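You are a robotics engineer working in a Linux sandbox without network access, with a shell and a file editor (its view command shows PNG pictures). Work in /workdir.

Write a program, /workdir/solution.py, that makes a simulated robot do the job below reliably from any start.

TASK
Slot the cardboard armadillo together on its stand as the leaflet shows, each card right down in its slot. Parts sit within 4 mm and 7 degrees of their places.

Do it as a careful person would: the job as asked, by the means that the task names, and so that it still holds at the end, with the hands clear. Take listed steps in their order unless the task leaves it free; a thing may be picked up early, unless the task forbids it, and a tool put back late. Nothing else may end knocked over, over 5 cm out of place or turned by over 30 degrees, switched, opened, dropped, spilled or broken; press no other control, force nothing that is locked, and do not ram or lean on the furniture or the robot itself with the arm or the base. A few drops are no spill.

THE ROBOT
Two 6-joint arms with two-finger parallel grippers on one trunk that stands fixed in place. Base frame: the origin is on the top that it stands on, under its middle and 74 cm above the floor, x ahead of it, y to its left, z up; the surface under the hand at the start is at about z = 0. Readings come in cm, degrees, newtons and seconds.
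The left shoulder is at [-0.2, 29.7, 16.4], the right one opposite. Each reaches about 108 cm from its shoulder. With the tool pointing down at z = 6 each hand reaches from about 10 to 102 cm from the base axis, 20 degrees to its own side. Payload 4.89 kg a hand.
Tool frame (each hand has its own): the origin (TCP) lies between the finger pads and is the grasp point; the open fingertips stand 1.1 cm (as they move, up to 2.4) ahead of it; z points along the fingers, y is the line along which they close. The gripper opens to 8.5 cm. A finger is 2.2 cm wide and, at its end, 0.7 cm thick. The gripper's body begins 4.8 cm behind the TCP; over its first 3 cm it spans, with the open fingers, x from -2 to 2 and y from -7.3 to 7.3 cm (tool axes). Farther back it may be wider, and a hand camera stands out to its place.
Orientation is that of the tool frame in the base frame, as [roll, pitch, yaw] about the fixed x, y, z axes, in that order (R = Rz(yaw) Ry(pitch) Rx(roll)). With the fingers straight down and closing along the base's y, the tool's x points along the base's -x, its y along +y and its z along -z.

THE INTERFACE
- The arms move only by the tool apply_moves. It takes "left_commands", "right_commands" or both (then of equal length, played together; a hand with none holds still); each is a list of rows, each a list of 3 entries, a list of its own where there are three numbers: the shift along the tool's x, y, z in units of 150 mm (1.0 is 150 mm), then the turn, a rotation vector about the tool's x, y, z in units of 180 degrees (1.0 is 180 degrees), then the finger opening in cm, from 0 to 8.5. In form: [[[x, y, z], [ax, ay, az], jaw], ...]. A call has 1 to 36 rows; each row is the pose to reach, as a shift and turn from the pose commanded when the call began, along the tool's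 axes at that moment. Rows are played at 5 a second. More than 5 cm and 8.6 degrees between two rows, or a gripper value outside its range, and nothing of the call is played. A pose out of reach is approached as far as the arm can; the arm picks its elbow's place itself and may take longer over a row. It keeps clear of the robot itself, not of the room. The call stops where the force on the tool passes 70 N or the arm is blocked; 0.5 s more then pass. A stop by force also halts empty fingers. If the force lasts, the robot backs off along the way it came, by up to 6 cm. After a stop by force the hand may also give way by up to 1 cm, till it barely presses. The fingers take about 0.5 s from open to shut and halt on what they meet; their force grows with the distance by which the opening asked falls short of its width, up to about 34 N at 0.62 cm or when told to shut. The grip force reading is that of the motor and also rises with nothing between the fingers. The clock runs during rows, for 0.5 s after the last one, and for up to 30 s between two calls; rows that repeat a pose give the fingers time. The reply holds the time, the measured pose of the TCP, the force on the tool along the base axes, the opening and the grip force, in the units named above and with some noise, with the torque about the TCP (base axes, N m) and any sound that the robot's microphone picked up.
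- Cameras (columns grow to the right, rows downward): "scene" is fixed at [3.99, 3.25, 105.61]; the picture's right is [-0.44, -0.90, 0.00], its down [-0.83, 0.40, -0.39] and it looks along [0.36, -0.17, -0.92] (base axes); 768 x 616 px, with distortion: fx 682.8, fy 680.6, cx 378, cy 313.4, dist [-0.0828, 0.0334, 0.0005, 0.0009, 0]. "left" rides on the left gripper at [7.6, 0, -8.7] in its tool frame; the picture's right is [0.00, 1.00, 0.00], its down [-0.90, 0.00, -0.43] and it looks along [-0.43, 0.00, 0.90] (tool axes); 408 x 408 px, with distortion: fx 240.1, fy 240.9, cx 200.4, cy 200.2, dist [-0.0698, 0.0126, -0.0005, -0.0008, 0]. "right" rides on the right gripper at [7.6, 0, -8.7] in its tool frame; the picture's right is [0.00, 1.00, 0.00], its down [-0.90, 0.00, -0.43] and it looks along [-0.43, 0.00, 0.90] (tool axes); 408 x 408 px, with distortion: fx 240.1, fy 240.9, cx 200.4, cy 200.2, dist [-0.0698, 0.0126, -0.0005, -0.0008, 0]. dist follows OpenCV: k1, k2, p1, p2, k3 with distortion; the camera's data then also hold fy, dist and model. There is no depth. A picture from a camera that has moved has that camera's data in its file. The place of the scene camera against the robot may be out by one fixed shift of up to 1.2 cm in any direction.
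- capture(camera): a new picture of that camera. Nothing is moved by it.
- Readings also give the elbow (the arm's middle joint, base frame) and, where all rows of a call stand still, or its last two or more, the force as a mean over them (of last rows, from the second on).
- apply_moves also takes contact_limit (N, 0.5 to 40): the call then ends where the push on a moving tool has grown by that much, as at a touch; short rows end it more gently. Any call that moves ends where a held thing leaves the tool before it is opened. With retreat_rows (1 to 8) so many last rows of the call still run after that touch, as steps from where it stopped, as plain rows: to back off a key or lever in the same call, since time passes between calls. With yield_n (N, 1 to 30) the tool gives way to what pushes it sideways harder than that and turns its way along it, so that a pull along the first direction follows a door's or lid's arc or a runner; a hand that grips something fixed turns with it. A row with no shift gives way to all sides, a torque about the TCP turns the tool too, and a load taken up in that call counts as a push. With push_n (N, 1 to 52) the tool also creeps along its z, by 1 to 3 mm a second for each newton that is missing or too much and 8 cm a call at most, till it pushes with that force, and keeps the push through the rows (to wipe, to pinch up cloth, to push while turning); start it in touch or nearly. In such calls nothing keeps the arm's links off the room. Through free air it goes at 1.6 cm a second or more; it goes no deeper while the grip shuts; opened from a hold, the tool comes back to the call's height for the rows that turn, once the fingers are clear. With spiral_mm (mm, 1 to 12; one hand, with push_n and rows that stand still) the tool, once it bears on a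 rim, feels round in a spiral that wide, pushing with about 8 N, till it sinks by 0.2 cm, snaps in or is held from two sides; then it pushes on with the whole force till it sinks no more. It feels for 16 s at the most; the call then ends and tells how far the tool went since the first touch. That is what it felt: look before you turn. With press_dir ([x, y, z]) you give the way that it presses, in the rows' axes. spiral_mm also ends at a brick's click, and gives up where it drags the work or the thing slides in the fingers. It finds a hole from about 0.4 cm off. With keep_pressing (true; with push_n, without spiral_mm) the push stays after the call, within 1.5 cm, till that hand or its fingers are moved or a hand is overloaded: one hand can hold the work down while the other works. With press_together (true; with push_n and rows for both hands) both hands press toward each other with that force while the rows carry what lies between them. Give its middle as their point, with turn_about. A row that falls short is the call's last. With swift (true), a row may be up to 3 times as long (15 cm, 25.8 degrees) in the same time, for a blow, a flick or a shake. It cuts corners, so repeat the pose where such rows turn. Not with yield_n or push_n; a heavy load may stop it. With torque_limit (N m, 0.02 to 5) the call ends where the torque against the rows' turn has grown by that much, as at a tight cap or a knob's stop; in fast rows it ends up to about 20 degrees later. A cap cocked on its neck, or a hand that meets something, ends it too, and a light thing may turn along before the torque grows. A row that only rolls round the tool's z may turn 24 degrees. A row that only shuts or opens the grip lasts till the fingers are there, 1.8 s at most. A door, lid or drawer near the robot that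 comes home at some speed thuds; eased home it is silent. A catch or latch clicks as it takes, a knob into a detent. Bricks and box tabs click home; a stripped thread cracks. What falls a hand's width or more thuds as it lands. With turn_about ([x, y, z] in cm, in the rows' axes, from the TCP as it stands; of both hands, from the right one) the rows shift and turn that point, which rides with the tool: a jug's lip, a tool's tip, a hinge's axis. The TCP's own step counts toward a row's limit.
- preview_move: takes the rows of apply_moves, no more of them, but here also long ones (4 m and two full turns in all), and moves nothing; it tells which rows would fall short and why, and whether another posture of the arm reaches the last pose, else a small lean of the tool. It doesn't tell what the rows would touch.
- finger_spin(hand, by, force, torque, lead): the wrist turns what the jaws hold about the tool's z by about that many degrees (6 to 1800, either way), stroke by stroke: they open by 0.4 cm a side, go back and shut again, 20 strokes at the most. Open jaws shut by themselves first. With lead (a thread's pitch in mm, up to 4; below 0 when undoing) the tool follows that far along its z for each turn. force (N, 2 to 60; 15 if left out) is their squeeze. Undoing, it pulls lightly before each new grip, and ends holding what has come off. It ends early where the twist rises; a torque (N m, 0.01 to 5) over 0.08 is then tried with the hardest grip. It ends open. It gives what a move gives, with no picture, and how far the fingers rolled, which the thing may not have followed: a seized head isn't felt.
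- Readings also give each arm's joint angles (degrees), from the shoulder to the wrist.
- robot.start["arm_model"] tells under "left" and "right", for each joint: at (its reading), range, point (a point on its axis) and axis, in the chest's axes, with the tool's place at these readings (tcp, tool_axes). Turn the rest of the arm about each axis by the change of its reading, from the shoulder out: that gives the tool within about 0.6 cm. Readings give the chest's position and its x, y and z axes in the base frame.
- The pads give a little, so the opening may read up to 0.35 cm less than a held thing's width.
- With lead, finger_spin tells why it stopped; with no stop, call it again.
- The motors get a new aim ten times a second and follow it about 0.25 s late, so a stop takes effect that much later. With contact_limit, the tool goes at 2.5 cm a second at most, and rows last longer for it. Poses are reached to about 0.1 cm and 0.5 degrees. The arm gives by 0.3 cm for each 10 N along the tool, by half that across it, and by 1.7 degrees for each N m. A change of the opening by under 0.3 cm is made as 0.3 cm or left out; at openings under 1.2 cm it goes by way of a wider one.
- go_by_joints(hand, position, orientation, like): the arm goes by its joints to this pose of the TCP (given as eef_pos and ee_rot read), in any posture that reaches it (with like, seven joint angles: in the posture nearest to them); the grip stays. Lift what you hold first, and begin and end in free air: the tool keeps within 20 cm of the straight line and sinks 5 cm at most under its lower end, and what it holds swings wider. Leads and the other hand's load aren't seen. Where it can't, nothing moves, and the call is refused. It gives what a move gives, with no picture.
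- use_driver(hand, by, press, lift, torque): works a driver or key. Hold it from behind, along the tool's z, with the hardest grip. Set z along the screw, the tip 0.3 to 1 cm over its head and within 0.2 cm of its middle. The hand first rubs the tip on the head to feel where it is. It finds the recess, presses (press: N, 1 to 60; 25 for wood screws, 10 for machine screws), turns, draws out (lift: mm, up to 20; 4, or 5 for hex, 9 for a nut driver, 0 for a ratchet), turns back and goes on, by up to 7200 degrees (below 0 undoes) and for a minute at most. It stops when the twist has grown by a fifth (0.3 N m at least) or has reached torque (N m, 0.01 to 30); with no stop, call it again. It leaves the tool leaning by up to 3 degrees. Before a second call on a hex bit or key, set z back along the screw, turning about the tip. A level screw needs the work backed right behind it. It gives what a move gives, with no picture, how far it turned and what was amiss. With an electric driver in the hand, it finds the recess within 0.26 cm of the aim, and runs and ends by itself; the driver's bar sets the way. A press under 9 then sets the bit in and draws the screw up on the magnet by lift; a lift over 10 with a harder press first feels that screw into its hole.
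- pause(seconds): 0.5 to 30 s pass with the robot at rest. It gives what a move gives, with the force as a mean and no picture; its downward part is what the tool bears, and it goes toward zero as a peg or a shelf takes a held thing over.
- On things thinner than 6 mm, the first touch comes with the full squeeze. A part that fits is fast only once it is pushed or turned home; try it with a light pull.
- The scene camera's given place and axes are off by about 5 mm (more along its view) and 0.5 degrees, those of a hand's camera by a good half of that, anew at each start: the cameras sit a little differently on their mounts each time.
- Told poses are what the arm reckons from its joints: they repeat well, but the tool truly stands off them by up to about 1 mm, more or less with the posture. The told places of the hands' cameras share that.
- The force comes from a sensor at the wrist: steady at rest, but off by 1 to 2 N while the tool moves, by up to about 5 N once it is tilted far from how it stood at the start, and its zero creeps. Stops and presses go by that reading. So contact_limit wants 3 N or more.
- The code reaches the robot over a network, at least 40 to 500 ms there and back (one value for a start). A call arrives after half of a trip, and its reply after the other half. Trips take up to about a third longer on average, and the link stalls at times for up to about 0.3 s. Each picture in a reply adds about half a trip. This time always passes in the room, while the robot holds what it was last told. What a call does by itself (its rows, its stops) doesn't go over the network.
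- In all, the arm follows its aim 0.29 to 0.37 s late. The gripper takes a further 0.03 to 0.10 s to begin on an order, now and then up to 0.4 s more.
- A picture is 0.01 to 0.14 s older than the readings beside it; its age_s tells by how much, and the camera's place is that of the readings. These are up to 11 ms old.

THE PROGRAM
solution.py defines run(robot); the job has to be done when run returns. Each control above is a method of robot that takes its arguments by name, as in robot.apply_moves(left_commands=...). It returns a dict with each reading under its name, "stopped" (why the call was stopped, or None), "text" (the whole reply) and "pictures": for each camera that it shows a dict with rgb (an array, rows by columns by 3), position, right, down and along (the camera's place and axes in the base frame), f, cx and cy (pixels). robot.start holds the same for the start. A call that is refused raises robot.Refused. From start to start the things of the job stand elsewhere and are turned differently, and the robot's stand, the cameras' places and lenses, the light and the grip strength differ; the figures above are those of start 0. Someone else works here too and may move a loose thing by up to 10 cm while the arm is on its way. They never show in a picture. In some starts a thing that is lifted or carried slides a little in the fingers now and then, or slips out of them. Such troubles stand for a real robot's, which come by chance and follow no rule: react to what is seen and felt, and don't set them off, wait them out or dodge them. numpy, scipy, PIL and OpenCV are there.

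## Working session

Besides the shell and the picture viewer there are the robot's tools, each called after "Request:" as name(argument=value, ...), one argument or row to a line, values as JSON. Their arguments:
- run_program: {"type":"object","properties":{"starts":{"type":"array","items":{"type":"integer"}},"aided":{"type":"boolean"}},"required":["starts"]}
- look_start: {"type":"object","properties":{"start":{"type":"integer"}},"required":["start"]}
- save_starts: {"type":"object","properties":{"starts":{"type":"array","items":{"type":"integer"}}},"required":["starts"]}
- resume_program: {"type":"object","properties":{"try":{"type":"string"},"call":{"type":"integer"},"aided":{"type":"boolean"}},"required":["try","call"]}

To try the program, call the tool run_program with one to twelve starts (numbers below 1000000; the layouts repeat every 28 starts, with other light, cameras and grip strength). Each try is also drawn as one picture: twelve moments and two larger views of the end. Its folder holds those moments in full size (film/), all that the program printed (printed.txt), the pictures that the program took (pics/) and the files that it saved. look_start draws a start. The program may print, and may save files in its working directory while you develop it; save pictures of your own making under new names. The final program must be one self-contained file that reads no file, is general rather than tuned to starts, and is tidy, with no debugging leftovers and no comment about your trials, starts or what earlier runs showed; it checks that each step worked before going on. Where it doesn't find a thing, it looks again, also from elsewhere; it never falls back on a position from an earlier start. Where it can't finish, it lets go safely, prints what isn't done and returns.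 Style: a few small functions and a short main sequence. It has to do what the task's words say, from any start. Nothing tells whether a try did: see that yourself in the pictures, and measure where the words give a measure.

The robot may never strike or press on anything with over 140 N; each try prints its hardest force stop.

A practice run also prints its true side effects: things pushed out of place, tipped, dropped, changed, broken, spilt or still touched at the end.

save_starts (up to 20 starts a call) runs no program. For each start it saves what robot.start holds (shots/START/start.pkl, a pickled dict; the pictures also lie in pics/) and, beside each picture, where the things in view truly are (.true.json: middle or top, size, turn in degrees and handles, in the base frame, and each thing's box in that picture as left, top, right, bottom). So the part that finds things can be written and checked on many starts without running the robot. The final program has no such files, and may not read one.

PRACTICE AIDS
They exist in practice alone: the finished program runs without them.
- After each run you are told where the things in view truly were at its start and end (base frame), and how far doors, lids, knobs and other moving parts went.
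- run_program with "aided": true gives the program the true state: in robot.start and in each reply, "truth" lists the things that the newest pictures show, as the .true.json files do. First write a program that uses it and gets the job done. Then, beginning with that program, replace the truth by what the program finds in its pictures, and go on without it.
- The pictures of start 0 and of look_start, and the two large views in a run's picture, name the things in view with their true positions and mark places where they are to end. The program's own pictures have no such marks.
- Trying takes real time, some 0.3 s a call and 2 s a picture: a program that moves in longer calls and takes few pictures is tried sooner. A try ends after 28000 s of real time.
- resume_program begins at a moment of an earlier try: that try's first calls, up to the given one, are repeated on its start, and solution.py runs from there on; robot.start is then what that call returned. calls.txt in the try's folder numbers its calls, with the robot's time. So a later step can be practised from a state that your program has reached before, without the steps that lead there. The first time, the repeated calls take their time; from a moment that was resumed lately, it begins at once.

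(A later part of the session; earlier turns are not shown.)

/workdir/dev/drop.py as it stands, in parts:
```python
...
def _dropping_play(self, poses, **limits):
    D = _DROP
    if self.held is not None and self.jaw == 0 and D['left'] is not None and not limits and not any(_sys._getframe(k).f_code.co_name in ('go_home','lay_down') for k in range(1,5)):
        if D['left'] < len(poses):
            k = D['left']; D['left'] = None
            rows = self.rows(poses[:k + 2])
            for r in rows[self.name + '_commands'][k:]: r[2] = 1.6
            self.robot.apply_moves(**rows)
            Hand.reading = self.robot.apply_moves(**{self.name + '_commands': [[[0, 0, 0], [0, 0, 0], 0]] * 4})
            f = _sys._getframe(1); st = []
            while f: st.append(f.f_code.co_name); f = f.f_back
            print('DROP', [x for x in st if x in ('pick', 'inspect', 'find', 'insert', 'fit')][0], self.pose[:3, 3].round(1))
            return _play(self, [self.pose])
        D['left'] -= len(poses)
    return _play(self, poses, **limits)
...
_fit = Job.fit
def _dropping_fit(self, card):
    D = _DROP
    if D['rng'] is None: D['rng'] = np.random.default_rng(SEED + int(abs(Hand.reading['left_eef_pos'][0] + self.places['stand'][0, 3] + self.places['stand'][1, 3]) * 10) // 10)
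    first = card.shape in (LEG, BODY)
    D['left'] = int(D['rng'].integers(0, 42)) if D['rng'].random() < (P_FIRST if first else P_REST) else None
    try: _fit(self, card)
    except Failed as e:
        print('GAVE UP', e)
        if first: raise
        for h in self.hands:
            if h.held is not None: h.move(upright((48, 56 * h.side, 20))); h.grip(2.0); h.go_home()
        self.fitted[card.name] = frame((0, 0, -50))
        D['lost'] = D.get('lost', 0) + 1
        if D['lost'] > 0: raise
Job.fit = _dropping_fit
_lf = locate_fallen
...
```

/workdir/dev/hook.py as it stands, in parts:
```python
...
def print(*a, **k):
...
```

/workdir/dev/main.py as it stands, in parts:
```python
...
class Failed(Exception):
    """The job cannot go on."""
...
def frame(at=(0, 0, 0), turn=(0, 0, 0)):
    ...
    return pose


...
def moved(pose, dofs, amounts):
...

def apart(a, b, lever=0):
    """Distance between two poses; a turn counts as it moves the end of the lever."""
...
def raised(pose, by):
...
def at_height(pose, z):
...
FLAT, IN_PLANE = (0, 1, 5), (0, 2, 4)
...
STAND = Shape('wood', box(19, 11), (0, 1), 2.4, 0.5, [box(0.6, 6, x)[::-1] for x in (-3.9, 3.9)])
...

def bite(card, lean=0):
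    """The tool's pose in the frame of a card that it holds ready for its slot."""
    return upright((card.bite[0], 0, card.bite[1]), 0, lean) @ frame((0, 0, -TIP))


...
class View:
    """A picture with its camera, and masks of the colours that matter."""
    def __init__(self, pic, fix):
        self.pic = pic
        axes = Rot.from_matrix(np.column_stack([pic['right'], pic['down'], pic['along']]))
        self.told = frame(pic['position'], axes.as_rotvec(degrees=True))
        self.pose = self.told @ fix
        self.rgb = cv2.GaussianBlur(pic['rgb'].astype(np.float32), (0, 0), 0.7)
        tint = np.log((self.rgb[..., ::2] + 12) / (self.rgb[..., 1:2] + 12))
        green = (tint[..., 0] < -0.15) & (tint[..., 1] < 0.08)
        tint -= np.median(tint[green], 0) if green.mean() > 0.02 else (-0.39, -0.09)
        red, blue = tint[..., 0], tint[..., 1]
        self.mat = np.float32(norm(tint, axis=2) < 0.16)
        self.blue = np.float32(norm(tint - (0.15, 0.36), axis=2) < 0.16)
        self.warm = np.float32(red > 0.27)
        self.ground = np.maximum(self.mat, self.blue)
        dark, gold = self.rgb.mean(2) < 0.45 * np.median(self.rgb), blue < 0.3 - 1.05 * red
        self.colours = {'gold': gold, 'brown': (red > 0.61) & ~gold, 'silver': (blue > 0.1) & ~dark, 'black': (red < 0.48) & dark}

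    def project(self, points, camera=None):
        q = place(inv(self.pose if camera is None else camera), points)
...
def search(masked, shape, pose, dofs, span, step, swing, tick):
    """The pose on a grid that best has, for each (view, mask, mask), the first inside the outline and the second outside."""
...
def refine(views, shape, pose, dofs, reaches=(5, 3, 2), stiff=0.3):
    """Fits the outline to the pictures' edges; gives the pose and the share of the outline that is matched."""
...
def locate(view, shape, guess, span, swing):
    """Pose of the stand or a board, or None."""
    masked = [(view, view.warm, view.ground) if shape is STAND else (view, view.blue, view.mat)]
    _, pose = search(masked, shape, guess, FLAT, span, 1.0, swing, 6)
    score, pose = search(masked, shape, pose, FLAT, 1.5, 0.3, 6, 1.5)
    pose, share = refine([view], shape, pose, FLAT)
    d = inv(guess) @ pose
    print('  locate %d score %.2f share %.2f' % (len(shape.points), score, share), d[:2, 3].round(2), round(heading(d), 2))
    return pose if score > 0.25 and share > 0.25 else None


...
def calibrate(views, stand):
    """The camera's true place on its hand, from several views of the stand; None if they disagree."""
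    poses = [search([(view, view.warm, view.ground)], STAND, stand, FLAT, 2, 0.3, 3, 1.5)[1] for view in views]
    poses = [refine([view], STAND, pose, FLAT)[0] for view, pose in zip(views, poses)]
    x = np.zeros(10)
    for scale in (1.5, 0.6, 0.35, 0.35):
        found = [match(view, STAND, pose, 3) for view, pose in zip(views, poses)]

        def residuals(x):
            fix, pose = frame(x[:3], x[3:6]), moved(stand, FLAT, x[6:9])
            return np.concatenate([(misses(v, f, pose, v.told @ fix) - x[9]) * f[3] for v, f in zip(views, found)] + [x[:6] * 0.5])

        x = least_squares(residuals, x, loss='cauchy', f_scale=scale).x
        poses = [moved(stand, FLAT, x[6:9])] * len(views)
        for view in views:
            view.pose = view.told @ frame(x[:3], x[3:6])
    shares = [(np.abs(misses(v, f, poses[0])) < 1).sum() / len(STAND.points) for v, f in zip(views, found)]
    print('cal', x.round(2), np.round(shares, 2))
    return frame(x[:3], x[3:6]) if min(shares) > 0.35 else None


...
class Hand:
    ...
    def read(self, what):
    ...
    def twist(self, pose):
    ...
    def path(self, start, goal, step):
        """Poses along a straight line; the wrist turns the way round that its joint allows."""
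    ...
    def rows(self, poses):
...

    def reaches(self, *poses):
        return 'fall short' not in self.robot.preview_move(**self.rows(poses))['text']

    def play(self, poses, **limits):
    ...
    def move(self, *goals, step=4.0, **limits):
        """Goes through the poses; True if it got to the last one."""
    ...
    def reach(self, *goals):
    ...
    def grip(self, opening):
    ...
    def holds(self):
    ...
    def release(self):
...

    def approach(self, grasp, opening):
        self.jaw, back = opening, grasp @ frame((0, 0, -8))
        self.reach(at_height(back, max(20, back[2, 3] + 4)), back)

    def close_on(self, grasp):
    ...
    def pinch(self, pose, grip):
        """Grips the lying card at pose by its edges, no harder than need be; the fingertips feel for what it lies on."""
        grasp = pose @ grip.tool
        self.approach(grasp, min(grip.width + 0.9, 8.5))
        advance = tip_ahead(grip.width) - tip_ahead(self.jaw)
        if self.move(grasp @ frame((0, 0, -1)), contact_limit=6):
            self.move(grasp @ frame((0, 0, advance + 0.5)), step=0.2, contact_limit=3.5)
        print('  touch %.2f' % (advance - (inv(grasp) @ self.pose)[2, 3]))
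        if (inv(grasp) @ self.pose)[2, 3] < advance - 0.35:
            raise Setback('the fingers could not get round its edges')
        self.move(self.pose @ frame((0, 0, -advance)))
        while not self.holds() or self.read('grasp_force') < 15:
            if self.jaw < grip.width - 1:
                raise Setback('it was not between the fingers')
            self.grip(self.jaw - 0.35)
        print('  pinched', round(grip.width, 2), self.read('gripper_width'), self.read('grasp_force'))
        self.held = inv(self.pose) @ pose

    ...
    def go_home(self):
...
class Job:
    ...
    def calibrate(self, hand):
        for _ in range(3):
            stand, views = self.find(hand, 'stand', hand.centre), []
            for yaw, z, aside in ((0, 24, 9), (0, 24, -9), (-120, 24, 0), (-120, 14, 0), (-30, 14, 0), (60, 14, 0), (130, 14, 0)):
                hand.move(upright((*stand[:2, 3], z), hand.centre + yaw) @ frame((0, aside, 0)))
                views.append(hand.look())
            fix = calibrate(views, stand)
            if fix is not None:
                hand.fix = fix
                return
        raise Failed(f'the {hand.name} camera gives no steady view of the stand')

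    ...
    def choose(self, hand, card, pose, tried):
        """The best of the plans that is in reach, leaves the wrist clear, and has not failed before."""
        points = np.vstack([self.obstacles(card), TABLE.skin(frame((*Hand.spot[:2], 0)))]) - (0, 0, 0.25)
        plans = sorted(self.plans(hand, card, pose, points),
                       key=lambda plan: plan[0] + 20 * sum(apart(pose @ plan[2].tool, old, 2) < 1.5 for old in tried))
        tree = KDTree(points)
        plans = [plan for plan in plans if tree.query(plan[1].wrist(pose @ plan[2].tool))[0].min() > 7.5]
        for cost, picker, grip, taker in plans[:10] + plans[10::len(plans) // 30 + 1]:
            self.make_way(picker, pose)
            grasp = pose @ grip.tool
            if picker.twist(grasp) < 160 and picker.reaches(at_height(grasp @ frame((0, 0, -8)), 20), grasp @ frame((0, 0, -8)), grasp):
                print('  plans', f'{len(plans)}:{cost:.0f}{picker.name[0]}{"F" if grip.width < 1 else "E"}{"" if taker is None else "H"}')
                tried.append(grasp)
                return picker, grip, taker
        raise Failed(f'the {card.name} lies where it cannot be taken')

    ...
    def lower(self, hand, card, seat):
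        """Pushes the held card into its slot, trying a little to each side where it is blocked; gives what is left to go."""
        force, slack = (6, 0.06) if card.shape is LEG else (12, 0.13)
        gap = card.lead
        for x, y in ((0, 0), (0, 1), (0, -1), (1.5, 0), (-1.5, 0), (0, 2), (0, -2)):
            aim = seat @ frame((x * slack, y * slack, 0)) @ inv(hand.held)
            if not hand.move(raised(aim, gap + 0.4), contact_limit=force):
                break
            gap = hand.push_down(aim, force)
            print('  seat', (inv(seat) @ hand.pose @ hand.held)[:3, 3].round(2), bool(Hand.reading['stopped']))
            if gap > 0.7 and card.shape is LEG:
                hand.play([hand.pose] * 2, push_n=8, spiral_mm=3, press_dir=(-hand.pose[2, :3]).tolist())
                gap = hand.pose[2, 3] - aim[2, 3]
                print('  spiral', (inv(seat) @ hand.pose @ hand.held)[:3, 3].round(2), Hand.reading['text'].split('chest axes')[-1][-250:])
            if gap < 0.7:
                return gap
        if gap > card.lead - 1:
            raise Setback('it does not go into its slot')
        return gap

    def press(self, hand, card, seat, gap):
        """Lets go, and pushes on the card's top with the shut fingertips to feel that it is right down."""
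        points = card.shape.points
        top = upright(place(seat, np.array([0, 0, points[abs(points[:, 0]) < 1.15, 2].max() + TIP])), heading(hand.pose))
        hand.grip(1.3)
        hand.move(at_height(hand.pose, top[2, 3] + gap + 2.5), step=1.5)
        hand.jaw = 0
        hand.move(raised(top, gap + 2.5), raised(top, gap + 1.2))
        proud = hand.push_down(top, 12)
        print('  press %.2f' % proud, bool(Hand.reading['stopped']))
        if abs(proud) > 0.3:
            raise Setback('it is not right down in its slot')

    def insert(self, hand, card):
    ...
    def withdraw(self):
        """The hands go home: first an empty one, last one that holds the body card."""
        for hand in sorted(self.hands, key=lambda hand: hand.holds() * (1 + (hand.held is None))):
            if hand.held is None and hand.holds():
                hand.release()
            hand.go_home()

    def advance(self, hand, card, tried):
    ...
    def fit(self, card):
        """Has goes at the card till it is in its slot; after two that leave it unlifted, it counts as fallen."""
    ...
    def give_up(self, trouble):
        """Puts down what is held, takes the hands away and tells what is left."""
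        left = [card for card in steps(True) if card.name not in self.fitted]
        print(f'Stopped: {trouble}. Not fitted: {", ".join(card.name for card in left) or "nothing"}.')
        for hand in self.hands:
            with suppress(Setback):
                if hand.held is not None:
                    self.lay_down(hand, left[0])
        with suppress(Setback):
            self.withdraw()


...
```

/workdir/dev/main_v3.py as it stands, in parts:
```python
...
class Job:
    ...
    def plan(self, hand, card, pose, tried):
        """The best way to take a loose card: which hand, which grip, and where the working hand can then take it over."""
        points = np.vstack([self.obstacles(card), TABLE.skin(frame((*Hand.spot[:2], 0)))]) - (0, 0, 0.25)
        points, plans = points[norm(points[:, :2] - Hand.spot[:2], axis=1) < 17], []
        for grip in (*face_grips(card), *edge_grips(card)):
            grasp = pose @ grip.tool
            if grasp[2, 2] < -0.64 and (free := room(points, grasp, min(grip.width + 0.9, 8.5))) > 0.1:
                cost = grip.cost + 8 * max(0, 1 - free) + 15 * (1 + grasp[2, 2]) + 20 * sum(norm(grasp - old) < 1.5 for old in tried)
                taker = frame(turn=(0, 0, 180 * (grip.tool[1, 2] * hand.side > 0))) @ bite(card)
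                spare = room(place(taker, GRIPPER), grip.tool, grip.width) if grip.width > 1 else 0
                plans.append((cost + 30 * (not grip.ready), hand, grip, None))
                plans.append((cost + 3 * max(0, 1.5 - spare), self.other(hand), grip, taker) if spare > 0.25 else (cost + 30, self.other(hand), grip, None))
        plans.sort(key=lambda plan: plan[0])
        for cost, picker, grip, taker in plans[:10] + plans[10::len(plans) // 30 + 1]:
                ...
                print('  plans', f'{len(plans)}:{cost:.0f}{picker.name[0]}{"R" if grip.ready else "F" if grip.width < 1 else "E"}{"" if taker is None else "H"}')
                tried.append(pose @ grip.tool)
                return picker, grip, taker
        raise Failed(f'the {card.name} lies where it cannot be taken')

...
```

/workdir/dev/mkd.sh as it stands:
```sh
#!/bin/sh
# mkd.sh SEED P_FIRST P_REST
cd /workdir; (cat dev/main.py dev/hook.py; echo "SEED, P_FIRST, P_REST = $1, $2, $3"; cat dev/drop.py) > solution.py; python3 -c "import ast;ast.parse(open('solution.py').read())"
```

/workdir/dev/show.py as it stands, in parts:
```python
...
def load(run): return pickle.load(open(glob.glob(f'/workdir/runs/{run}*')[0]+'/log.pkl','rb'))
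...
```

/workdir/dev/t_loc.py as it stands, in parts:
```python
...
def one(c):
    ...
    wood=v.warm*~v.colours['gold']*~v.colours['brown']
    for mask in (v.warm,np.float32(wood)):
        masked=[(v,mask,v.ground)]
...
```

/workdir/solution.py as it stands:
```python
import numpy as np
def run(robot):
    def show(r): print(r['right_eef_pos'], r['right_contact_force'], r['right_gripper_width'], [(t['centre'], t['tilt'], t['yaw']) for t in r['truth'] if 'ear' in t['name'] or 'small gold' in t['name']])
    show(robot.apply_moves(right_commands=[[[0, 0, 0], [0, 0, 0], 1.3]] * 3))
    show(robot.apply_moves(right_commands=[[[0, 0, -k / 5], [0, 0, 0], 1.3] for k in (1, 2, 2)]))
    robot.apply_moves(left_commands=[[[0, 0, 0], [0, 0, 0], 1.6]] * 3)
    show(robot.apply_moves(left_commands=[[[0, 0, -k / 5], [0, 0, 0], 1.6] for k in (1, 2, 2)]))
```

```bash
cd /workdir/dev; python3 - <<'E'
s=open('main.py').read()
def rep(a,b):
    global s
    assert s.count(a)==1,(s.count(a),a)
    s=s.replace(a,b)
rep("        self.warm = np.float32(red > 0.27)\n","")
rep("""'black': (red < 0.48) & dark}
""","""'black': (red < 0.48) & dark}
        self.wood = np.float32((red > 0.27) & (red < 0.61) & ~gold)
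""")
rep('''    masked = [(view, view.warm, view.ground) if shape is STAND else (view, view.blue, view.mat)]
    _, pose = search(masked, shape, guess, FLAT, span, 1.0, swing, 6)
    score, pose = search(masked, shape, pose, FLAT, 1.5, 0.3, 6, 1.5)
    pose, share = refine([view], shape, pose, FLAT)
''','''    masked = [(view, view.wood, view.ground) if shape is STAND else (view, view.blue, view.mat)]
    guesses = guess, search(masked, shape, guess, FLAT, span, 1.0, swing, 6)[1]
    score, pose = max((search(masked, shape, pose, FLAT, 1.5, 0.3, 6, 1.5) for pose in guesses), key=lambda fit: fit[0])
    pose, share = refine([view], shape, pose, FLAT)
''')
rep("return pose if score > 0.25 and share > 0.25 else None","return pose if score > 0.2 and share > 0.25 else None")
rep("search([(view, view.warm, view.ground)], STAND, stand","search([(view, view.wood, view.ground)], STAND, stand")
rep('''    def reaches(self, *poses):
        return 'fall short' not in self.robot.preview_move(**self.rows(poses))['text']
''','''    def reaches(self, grasp):
        """Whether the arm gets to the grasp and through the poses before it, with a little to spare."""
        poses = [frame((-0.7, 0, 0)) @ pose for pose in (*way_in(grasp), grasp)]
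        return self.twist(grasp) < 160 and 'fall short' not in self.robot.preview_move(**self.rows(poses))['text']
''')
rep('''    def approach(self, grasp, opening):
        self.jaw, back = opening, grasp @ frame((0, 0, -8))
        self.reach(at_height(back, max(20, back[2, 3] + 4)), back)
''','''    def approach(self, grasp, opening):
        self.jaw = opening
        self.reach(*way_in(grasp))
''')
rep('''def bite(card, lean=0):''','''def way_in(grasp):
    """The poses before a grasp: high over it, and a little behind it."""
    back = grasp @ frame((0, 0, -8))
    return at_height(back, max(20, back[2, 3] + 4)), back


def bite(card, lean=0):''')
rep('''            grasp = pose @ grip.tool
            if picker.twist(grasp) < 160 and picker.reaches(at_height(grasp @ frame((0, 0, -8)), 20), grasp @ frame((0, 0, -8)), grasp):
''','''            if picker.reaches(pose @ grip.tool):
''')
rep("                tried.append(grasp)\n","                tried.append(pose @ grip.tool)\n")
rep("        if gap > card.lead - 1:\n","        if gap > card.lead - 2.7:\n")
rep('''        print('  press %.2f' % proud, bool(Hand.reading['stopped']))
''','''        print('  press %.2f' % proud, bool(Hand.reading['stopped']))
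        hand.move(raised(hand.pose, 0.03 * hand.read('contact_force')[2]))
        hand.grip(1.3)  # shut fingertips can wedge in the card's top and take it along
''')
rep('''        for hand in sorted(self.hands, key=lambda hand: hand.holds() * (1 + (hand.held is None))):
            if hand.held is None and hand.holds():
                hand.release()
            hand.go_home()
''','''        for _ in range(3):
            with suppress(Setback):
                for hand in sorted(self.hands, key=lambda hand: hand.holds() * (1 + (hand.held is None))):
                    if hand.held is None and hand.holds():
                        hand.release()
                    hand.go_home()
                return
        raise Failed('the hands cannot be taken away')
''')
rep('''        with suppress(Setback):
            self.withdraw()
''','''        with suppress(Failed):
            self.withdraw()
''')
open('main.py','w').write(s)
E
sed -i 's/v.warm\*~v.colours\[.gold.\]\*~v.colours\[.brown.\]/v.wood/; s/for mask in (v.warm,np.float32(wood))/for mask in (wood,)/' t_loc.py
cat > t_survey.py <<'E'
"""re-run locate() and calibrate's search on the survey pictures of old runs"""
import sys,io,contextlib; sys.path.insert(0,'/workdir/dev')
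from show import *
from multiprocessing import Pool
def one(d):
    cv2.setNumThreads(1)
    L=pickle.load(open(d+'/log.pkl','rb')); n=0; out=[]; T=None
    for e in L:
        if e[0]=='call': n+=1
        if n>100: break
        if e[0]=='fit' and e[2] in('locate','calibrate') and len(e[5][0])==172:
            v=View(e[3],np.eye(4)); v.pose=e[4]; p=e[7][0]; first=not out
            g=frame((35,-6,1.2)) if first else moved(p,FLAT,(1,-1,2))
            o=io.StringIO()
            with contextlib.redirect_stdout(o): q=locate(v,STAND,g,22 if first else 3,90 if first else 6)
            w=o.getvalue().split(); out.append((float(w[3]),float(w[5]),9 if q is None else apart(q,p)))
    A=np.array(out); return d[14:],A[:,0].min(),A[:,1].min(),A[:,2].max().round(2),A[0]
if __name__=='__main__':
    for r in Pool(2).map(one,sorted(glob.glob('/workdir/runs/023*')+glob.glob('/workdir/runs/022*')+glob.glob('/workdir/runs/018*'))): print(*r)
E
python3 t_survey.py
```

```text
018_start0 0.42 0.4 0.07 [0.42 0.97 0.  ]
018_start1 0.31 0.47 0.0 [0.31 0.78 0.  ]
018_start13 0.32 0.65 0.0 [0.32 0.78 0.  ]
018_start16 0.37 0.53 0.01 [0.37 0.78 0.  ]
018_start19 0.32 0.38 0.2 [0.32 1.   0.  ]
018_start2 0.33 0.4 0.25 [0.33 0.78 0.  ]
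018_start21 0.34 0.36 0.64 [0.34 0.99 0.  ]
018_start3 0.36 0.65 0.01 [0.36 0.78 0.  ]
018_start4 0.38 0.66 0.0 [0.38 1.   0.  ]
018_start7 0.44 0.38 0.45 [0.46 0.77 0.  ]
022_start10 0.37 0.62 0.0 [0.37 0.78 0.  ]
022_start14 0.44 0.44 0.17 [0.44 0.78 0.  ]
022_start21 0.34 0.38 0.53 [0.34 1.   0.  ]
022_start24 0.28 0.39 0.37 [0.28 0.77 0.  ]
022_start6 0.48 0.37 0.36 [0.48 0.98 0.  ]
022_start9 0.34 0.65 0.0 [0.34 0.78 0.  ]
023_start11 0.36 0.55 0.01 [0.36 0.78 0.  ]
023_start15 0.33 0.37 0.19 [0.62 0.75 0.  ]
023_start17 0.51 0.4 0.11 [0.51 1.   0.  ]
023_start20 0.35 0.62 0.0 [0.35 1.   0.  ]
023_start23 0.38 0.42 0.27 [0.44 0.78 0.  ]
023_start25 0.33 0.44 0.01 [0.33 1.   0.  ]
023_start27 0.31 0.47 0.01 [0.31 1.   0.  ]
023_start9 0.34 0.59 0.05 [0.34 0.78 0.  ]
```

```bash
cd /workdir/dev; cat > t_survey.py <<'E'
"""re-run locate() on the close views of the stand"""
import sys,io,contextlib; sys.path.insert(0,'/workdir/dev')
from show import *
from multiprocessing import Pool
def one(d):
    cv2.setNumThreads(1)
    L=pickle.load(open(d+'/log.pkl','rb')); n=0; out=[]; last=None; st=None; ims=[]
    for e in L:
        if e[0]=='call': n+=1; st=e[4]
        if e[0]=='fit' and e[2]=='locate' and len(e[5][0])==172:
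            if 'sight' in st:
                v=View(e[3],np.eye(4)); v.pose=e[4]; o=io.StringIO()
                with contextlib.redirect_stdout(o): q=locate(v,STAND,last,2,6)
                r=refine([v],STAND,last,FLAT,(3,2))
                w=o.getvalue().split(); out.append('%d: sc %s sh %s old %.2f new %.2f direct %.2f/%.2f'%(n,w[3],w[5],apart(e[7][0],last,3),apart(q,last,3),apart(r[0],last,3),r[1]))
            last=e[7][0]
    return d[14:],out
if __name__=='__main__':
    for r in Pool(2).map(one,sorted(glob.glob('/workdir/runs/023*')+glob.glob('/workdir/runs/018*'))): print(r[0],' | '.join(r[1]))
E
python3 t_survey.py
```

```text
018_start0 58: sc 0.65 sh 0.72 old 0.03 new 0.03 direct 0.03/0.72 | 81: sc 0.62 sh 0.63 old 0.02 new 0.02 direct 0.02/0.63 | 104: sc 0.58 sh 0.73 old 0.02 new 0.02 direct 0.02/0.74
018_start1 58: sc 0.64 sh 0.73 old 0.03 new 0.03 direct 0.03/0.73 | 82: sc 0.64 sh 0.65 old 0.01 new 0.01 direct 0.01/0.65 | 106: sc 0.55 sh 0.80 old 0.02 new 0.02 direct 0.02/0.80
018_start13 58: sc 0.62 sh 0.71 old 0.05 new 0.05 direct 0.05/0.71 | 81: sc 0.57 sh 0.65 old 0.06 new 0.06 direct 0.06/0.65 | 105: sc 0.54 sh 0.78 old 0.04 new 0.04 direct 0.04/0.78
018_start16 58: sc 0.64 sh 0.69 old 0.06 new 0.06 direct 0.06/0.69 | 81: sc 0.58 sh 0.67 old 0.05 new 0.05 direct 0.05/0.67 | 104: sc 0.51 sh 0.75 old 0.05 new 0.05 direct 0.04/0.76
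018_start19 58: sc 0.61 sh 0.73 old 0.04 new 0.04 direct 0.04/0.73 | 81: sc 0.65 sh 0.61 old 0.03 new 0.03 direct 0.03/0.61 | 104: sc 0.59 sh 0.80 old 0.02 new 0.02 direct 0.02/0.80
018_start2 58: sc 0.65 sh 0.73 old 0.04 new 0.04 direct 0.04/0.73 | 81: sc 0.65 sh 0.65 old 0.02 new 0.02 direct 0.01/0.65 | 104: sc 0.59 sh 0.79 old 0.02 new 0.02 direct 0.02/0.79
018_start21 58: sc 0.62 sh 0.70 old 0.04 new 0.04 direct 0.04/0.71 | 81: sc 0.65 sh 0.66 old 0.04 new 0.04 direct 0.04/0.66 | 104: sc 0.58 sh 0.84 old 0.03 new 0.03 direct 0.03/0.84
018_start3 58: sc 0.62 sh 0.72 old 0.04 new 0.04 direct 0.04/0.72 | 82: sc 0.66 sh 0.69 old 0.03 new 0.03 direct 0.03/0.70 | 105: sc 0.58 sh 0.84 old 0.03 new 0.03 direct 0.03/0.84
018_start4 58: sc 0.65 sh 0.70 old 0.03 new 0.03 direct 0.03/0.70 | 81: sc 0.61 sh 0.67 old 0.06 new 0.06 direct 0.06/0.65 | 105: sc 0.59 sh 0.80 old 0.04 new 0.04 direct 0.04/0.80
018_start7 58: sc 0.63 sh 0.73 old 0.06 new 0.06 direct 0.07/0.72 | 81: sc 0.57 sh 0.62 old 0.05 new 0.05 direct 0.05/0.62 | 104: sc 0.57 sh 0.80 old 0.01 new 0.01 direct 0.01/0.80
023_start11 60: sc 0.62 sh 0.73 old 0.04 new 0.04 direct 0.04/0.73 | 84: sc 0.65 sh 0.66 old 0.03 new 0.03 direct 0.03/0.66 | 108: sc 0.58 sh 0.78 old 0.01 new 0.01 direct 0.01/0.78
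023_start15 60: sc 0.63 sh 0.70 old 0.04 new 0.04 direct 0.04/0.70 | 84: sc 0.61 sh 0.63 old 0.04 new 0.04 direct 0.04/0.64 | 108: sc 0.57 sh 0.83 old 0.02 new 0.02 direct 0.02/0.84
023_start17 60: sc 0.63 sh 0.70 old 0.02 new 0.02 direct 0.02/0.70 | 84: sc 0.65 sh 0.63 old 0.06 new 0.06 direct 0.06/0.63 | 108: sc 0.58 sh 0.81 old 0.02 new 0.02 direct 0.02/0.80
023_start20 60: sc 0.64 sh 0.70 old 0.02 new 0.02 direct 0.02/0.70 | 84: sc 0.62 sh 0.60 old 0.05 new 0.05 direct 0.06/0.61 | 108: sc 0.59 sh 0.78 old 0.02 new 0.02 direct 0.02/0.76
023_start23 60: sc 0.65 sh 0.73 old 0.05 new 0.05 direct 0.05/0.73 | 84: sc 0.60 sh 0.65 old 0.05 new 0.05 direct 0.05/0.65 | 108: sc 0.58 sh 0.83 old 0.01 new 0.01 direct 0.01/0.83
023_start25 60: sc 0.62 sh 0.72 old 0.01 new 0.01 direct 0.02/0.72 | 82: sc 0.65 sh 0.71 old 0.01 new 0.01 direct 0.01/0.71 | 106: sc 0.64 sh 0.61 old 0.02 new 0.02 direct 0.02/0.61 | 130: sc 0.56 sh 0.80 old 0.05 new 0.05 direct 0.05/0.83
023_start27 118: sc 0.64 sh 0.70 old 0.03 new 0.03 direct 0.03/0.71 | 142: sc 0.65 sh 0.65 old 0.03 new 0.03 direct 0.03/0.65 | 167: sc 0.58 sh 0.80 old 0.02 new 0.02 direct 0.02/0.80
023_start9 60: sc 0.65 sh 0.67 old 0.06 new 0.06 direct 0.06/0.67 | 84: sc 0.64 sh 0.60 old 0.01 new 0.01 direct 0.01/0.60 | 108: sc 0.59 sh 0.84 old 0.04 new 0.04 direct 0.05/0.84
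```

```bash
cd /workdir/dev; cat > t_cal3.py <<'E'
import sys,io,contextlib,re; sys.path.insert(0,'/workdir/dev')
from show import *
from multiprocessing import Pool
def one(d):
    cv2.setNumThreads(1)
    L=pickle.load(open(d+'/log.pkl','rb')); out=[]; vs=[]; last=None
    for e in L:
        if e[0]=='fit' and len(e[5][0])==172:
            if e[2]=='locate': last=e[7][0]
            else: vs.append(View(e[3],np.eye(4)))
        if e[0]=='print' and e[1].startswith('cal'):
            o=io.StringIO()
            with contextlib.redirect_stdout(o): calibrate(vs,last)
            a,b=(np.array([float(x) for x in re.findall(r'-?\d+\.\d*',t)]) for t in (e[1],o.getvalue()))
            out.append('%.2f %.2f'%(abs(a-b)[:6].max(),b[10:].min())); vs=[]
    return d[14:],out
if __name__=='__main__':
    print(*[(r[0][4:],*r[1]) for r in Pool(2).map(one,sorted(glob.glob('/workdir/runs/02[23]*')+glob.glob('/workdir/runs/018*')))])
E
python3 t_cal3.py
python3 - <<'E'
s=open('/workdir/dev/drop.py').read()
s=s.replace("in ('go_home','lay_down')","in ('go_home','lay_down','set_down')")
s=s.replace("if x in ('pick', 'inspect', 'find', 'insert', 'fit')","if x in ('pick', 'inspect', 'find', 'insert', 'retrieve', 'regrip', 'fit')")
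a=s.index("    try: _fit(self, card)"); b=s.index("Job.fit = ")
s=s[:a]+"    _fit(self, card)\n"+s[b:]
open('/workdir/dev/drop.py','w').write(s)
E
sh mkd.sh 5 0.3 0.4
```

```text
('start0', '0.00 0.65', '0.01 0.78') ('start1', '0.01 0.78', '0.00 0.78') ('start13', '0.00 0.65', '0.00 0.78') ('start16', '0.01 0.77', '0.00 0.65') ('start19', '0.00 0.65', '0.00 0.77') ('start2', '0.00 0.65', '0.00 0.75') ('start21', '0.01 0.69', '0.01 0.71') ('start3', '0.00 0.77', '0.00 0.65') ('start4', '0.00 0.65', '0.00 0.67') ('start7', '0.01 0.77', '0.00 0.77') ('start10', '0.00 0.76', '0.01 0.77') ('start14', '0.01 0.65', '0.00 0.77') ('start21', '0.01 0.70', '0.01 0.72') ('start24', '0.01 0.78', '0.01 0.65') ('start6', '0.00 0.74', '0.00 0.77') ('start9', '0.00 0.69', '0.01 0.73') ('start11', '0.00 0.78', '0.01 0.68') ('start15', '0.00 0.74', '0.00 0.77') ('start17', '0.00 0.77', '0.01 0.65') ('start20', '0.00 0.77', '0.01 0.76') ('start23', '0.00 0.69', '0.00 0.72') ('start25', '0.01 0.77', '0.00 0.76') ('start27', '0.01 0.77', '0.00 0.78') ('start9', '0.00 0.69', '0.00 0.72')
```

```bash
cd /workdir; ls; wc -l dev/main.py solution.py; cat dev/mk.sh dev/mkd.sh
```

```text
dev
pics
runs
shots
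solution.py
start0
view
   955 dev/main.py
  1026 solution.py
  1981 total
#!/bin/sh
cd /workdir; cat dev/main.py dev/hook.py > solution.py; python3 -c "import ast;ast.parse(open('solution.py').read())"
#!/bin/sh
# mkd.sh SEED P_FIRST P_REST
cd /workdir; (cat dev/main.py dev/hook.py; echo "SEED, P_FIRST, P_REST = $1, $2, $3"; cat dev/drop.py) > solution.py; python3 -c "import ast;ast.parse(open('solution.py').read())"
```

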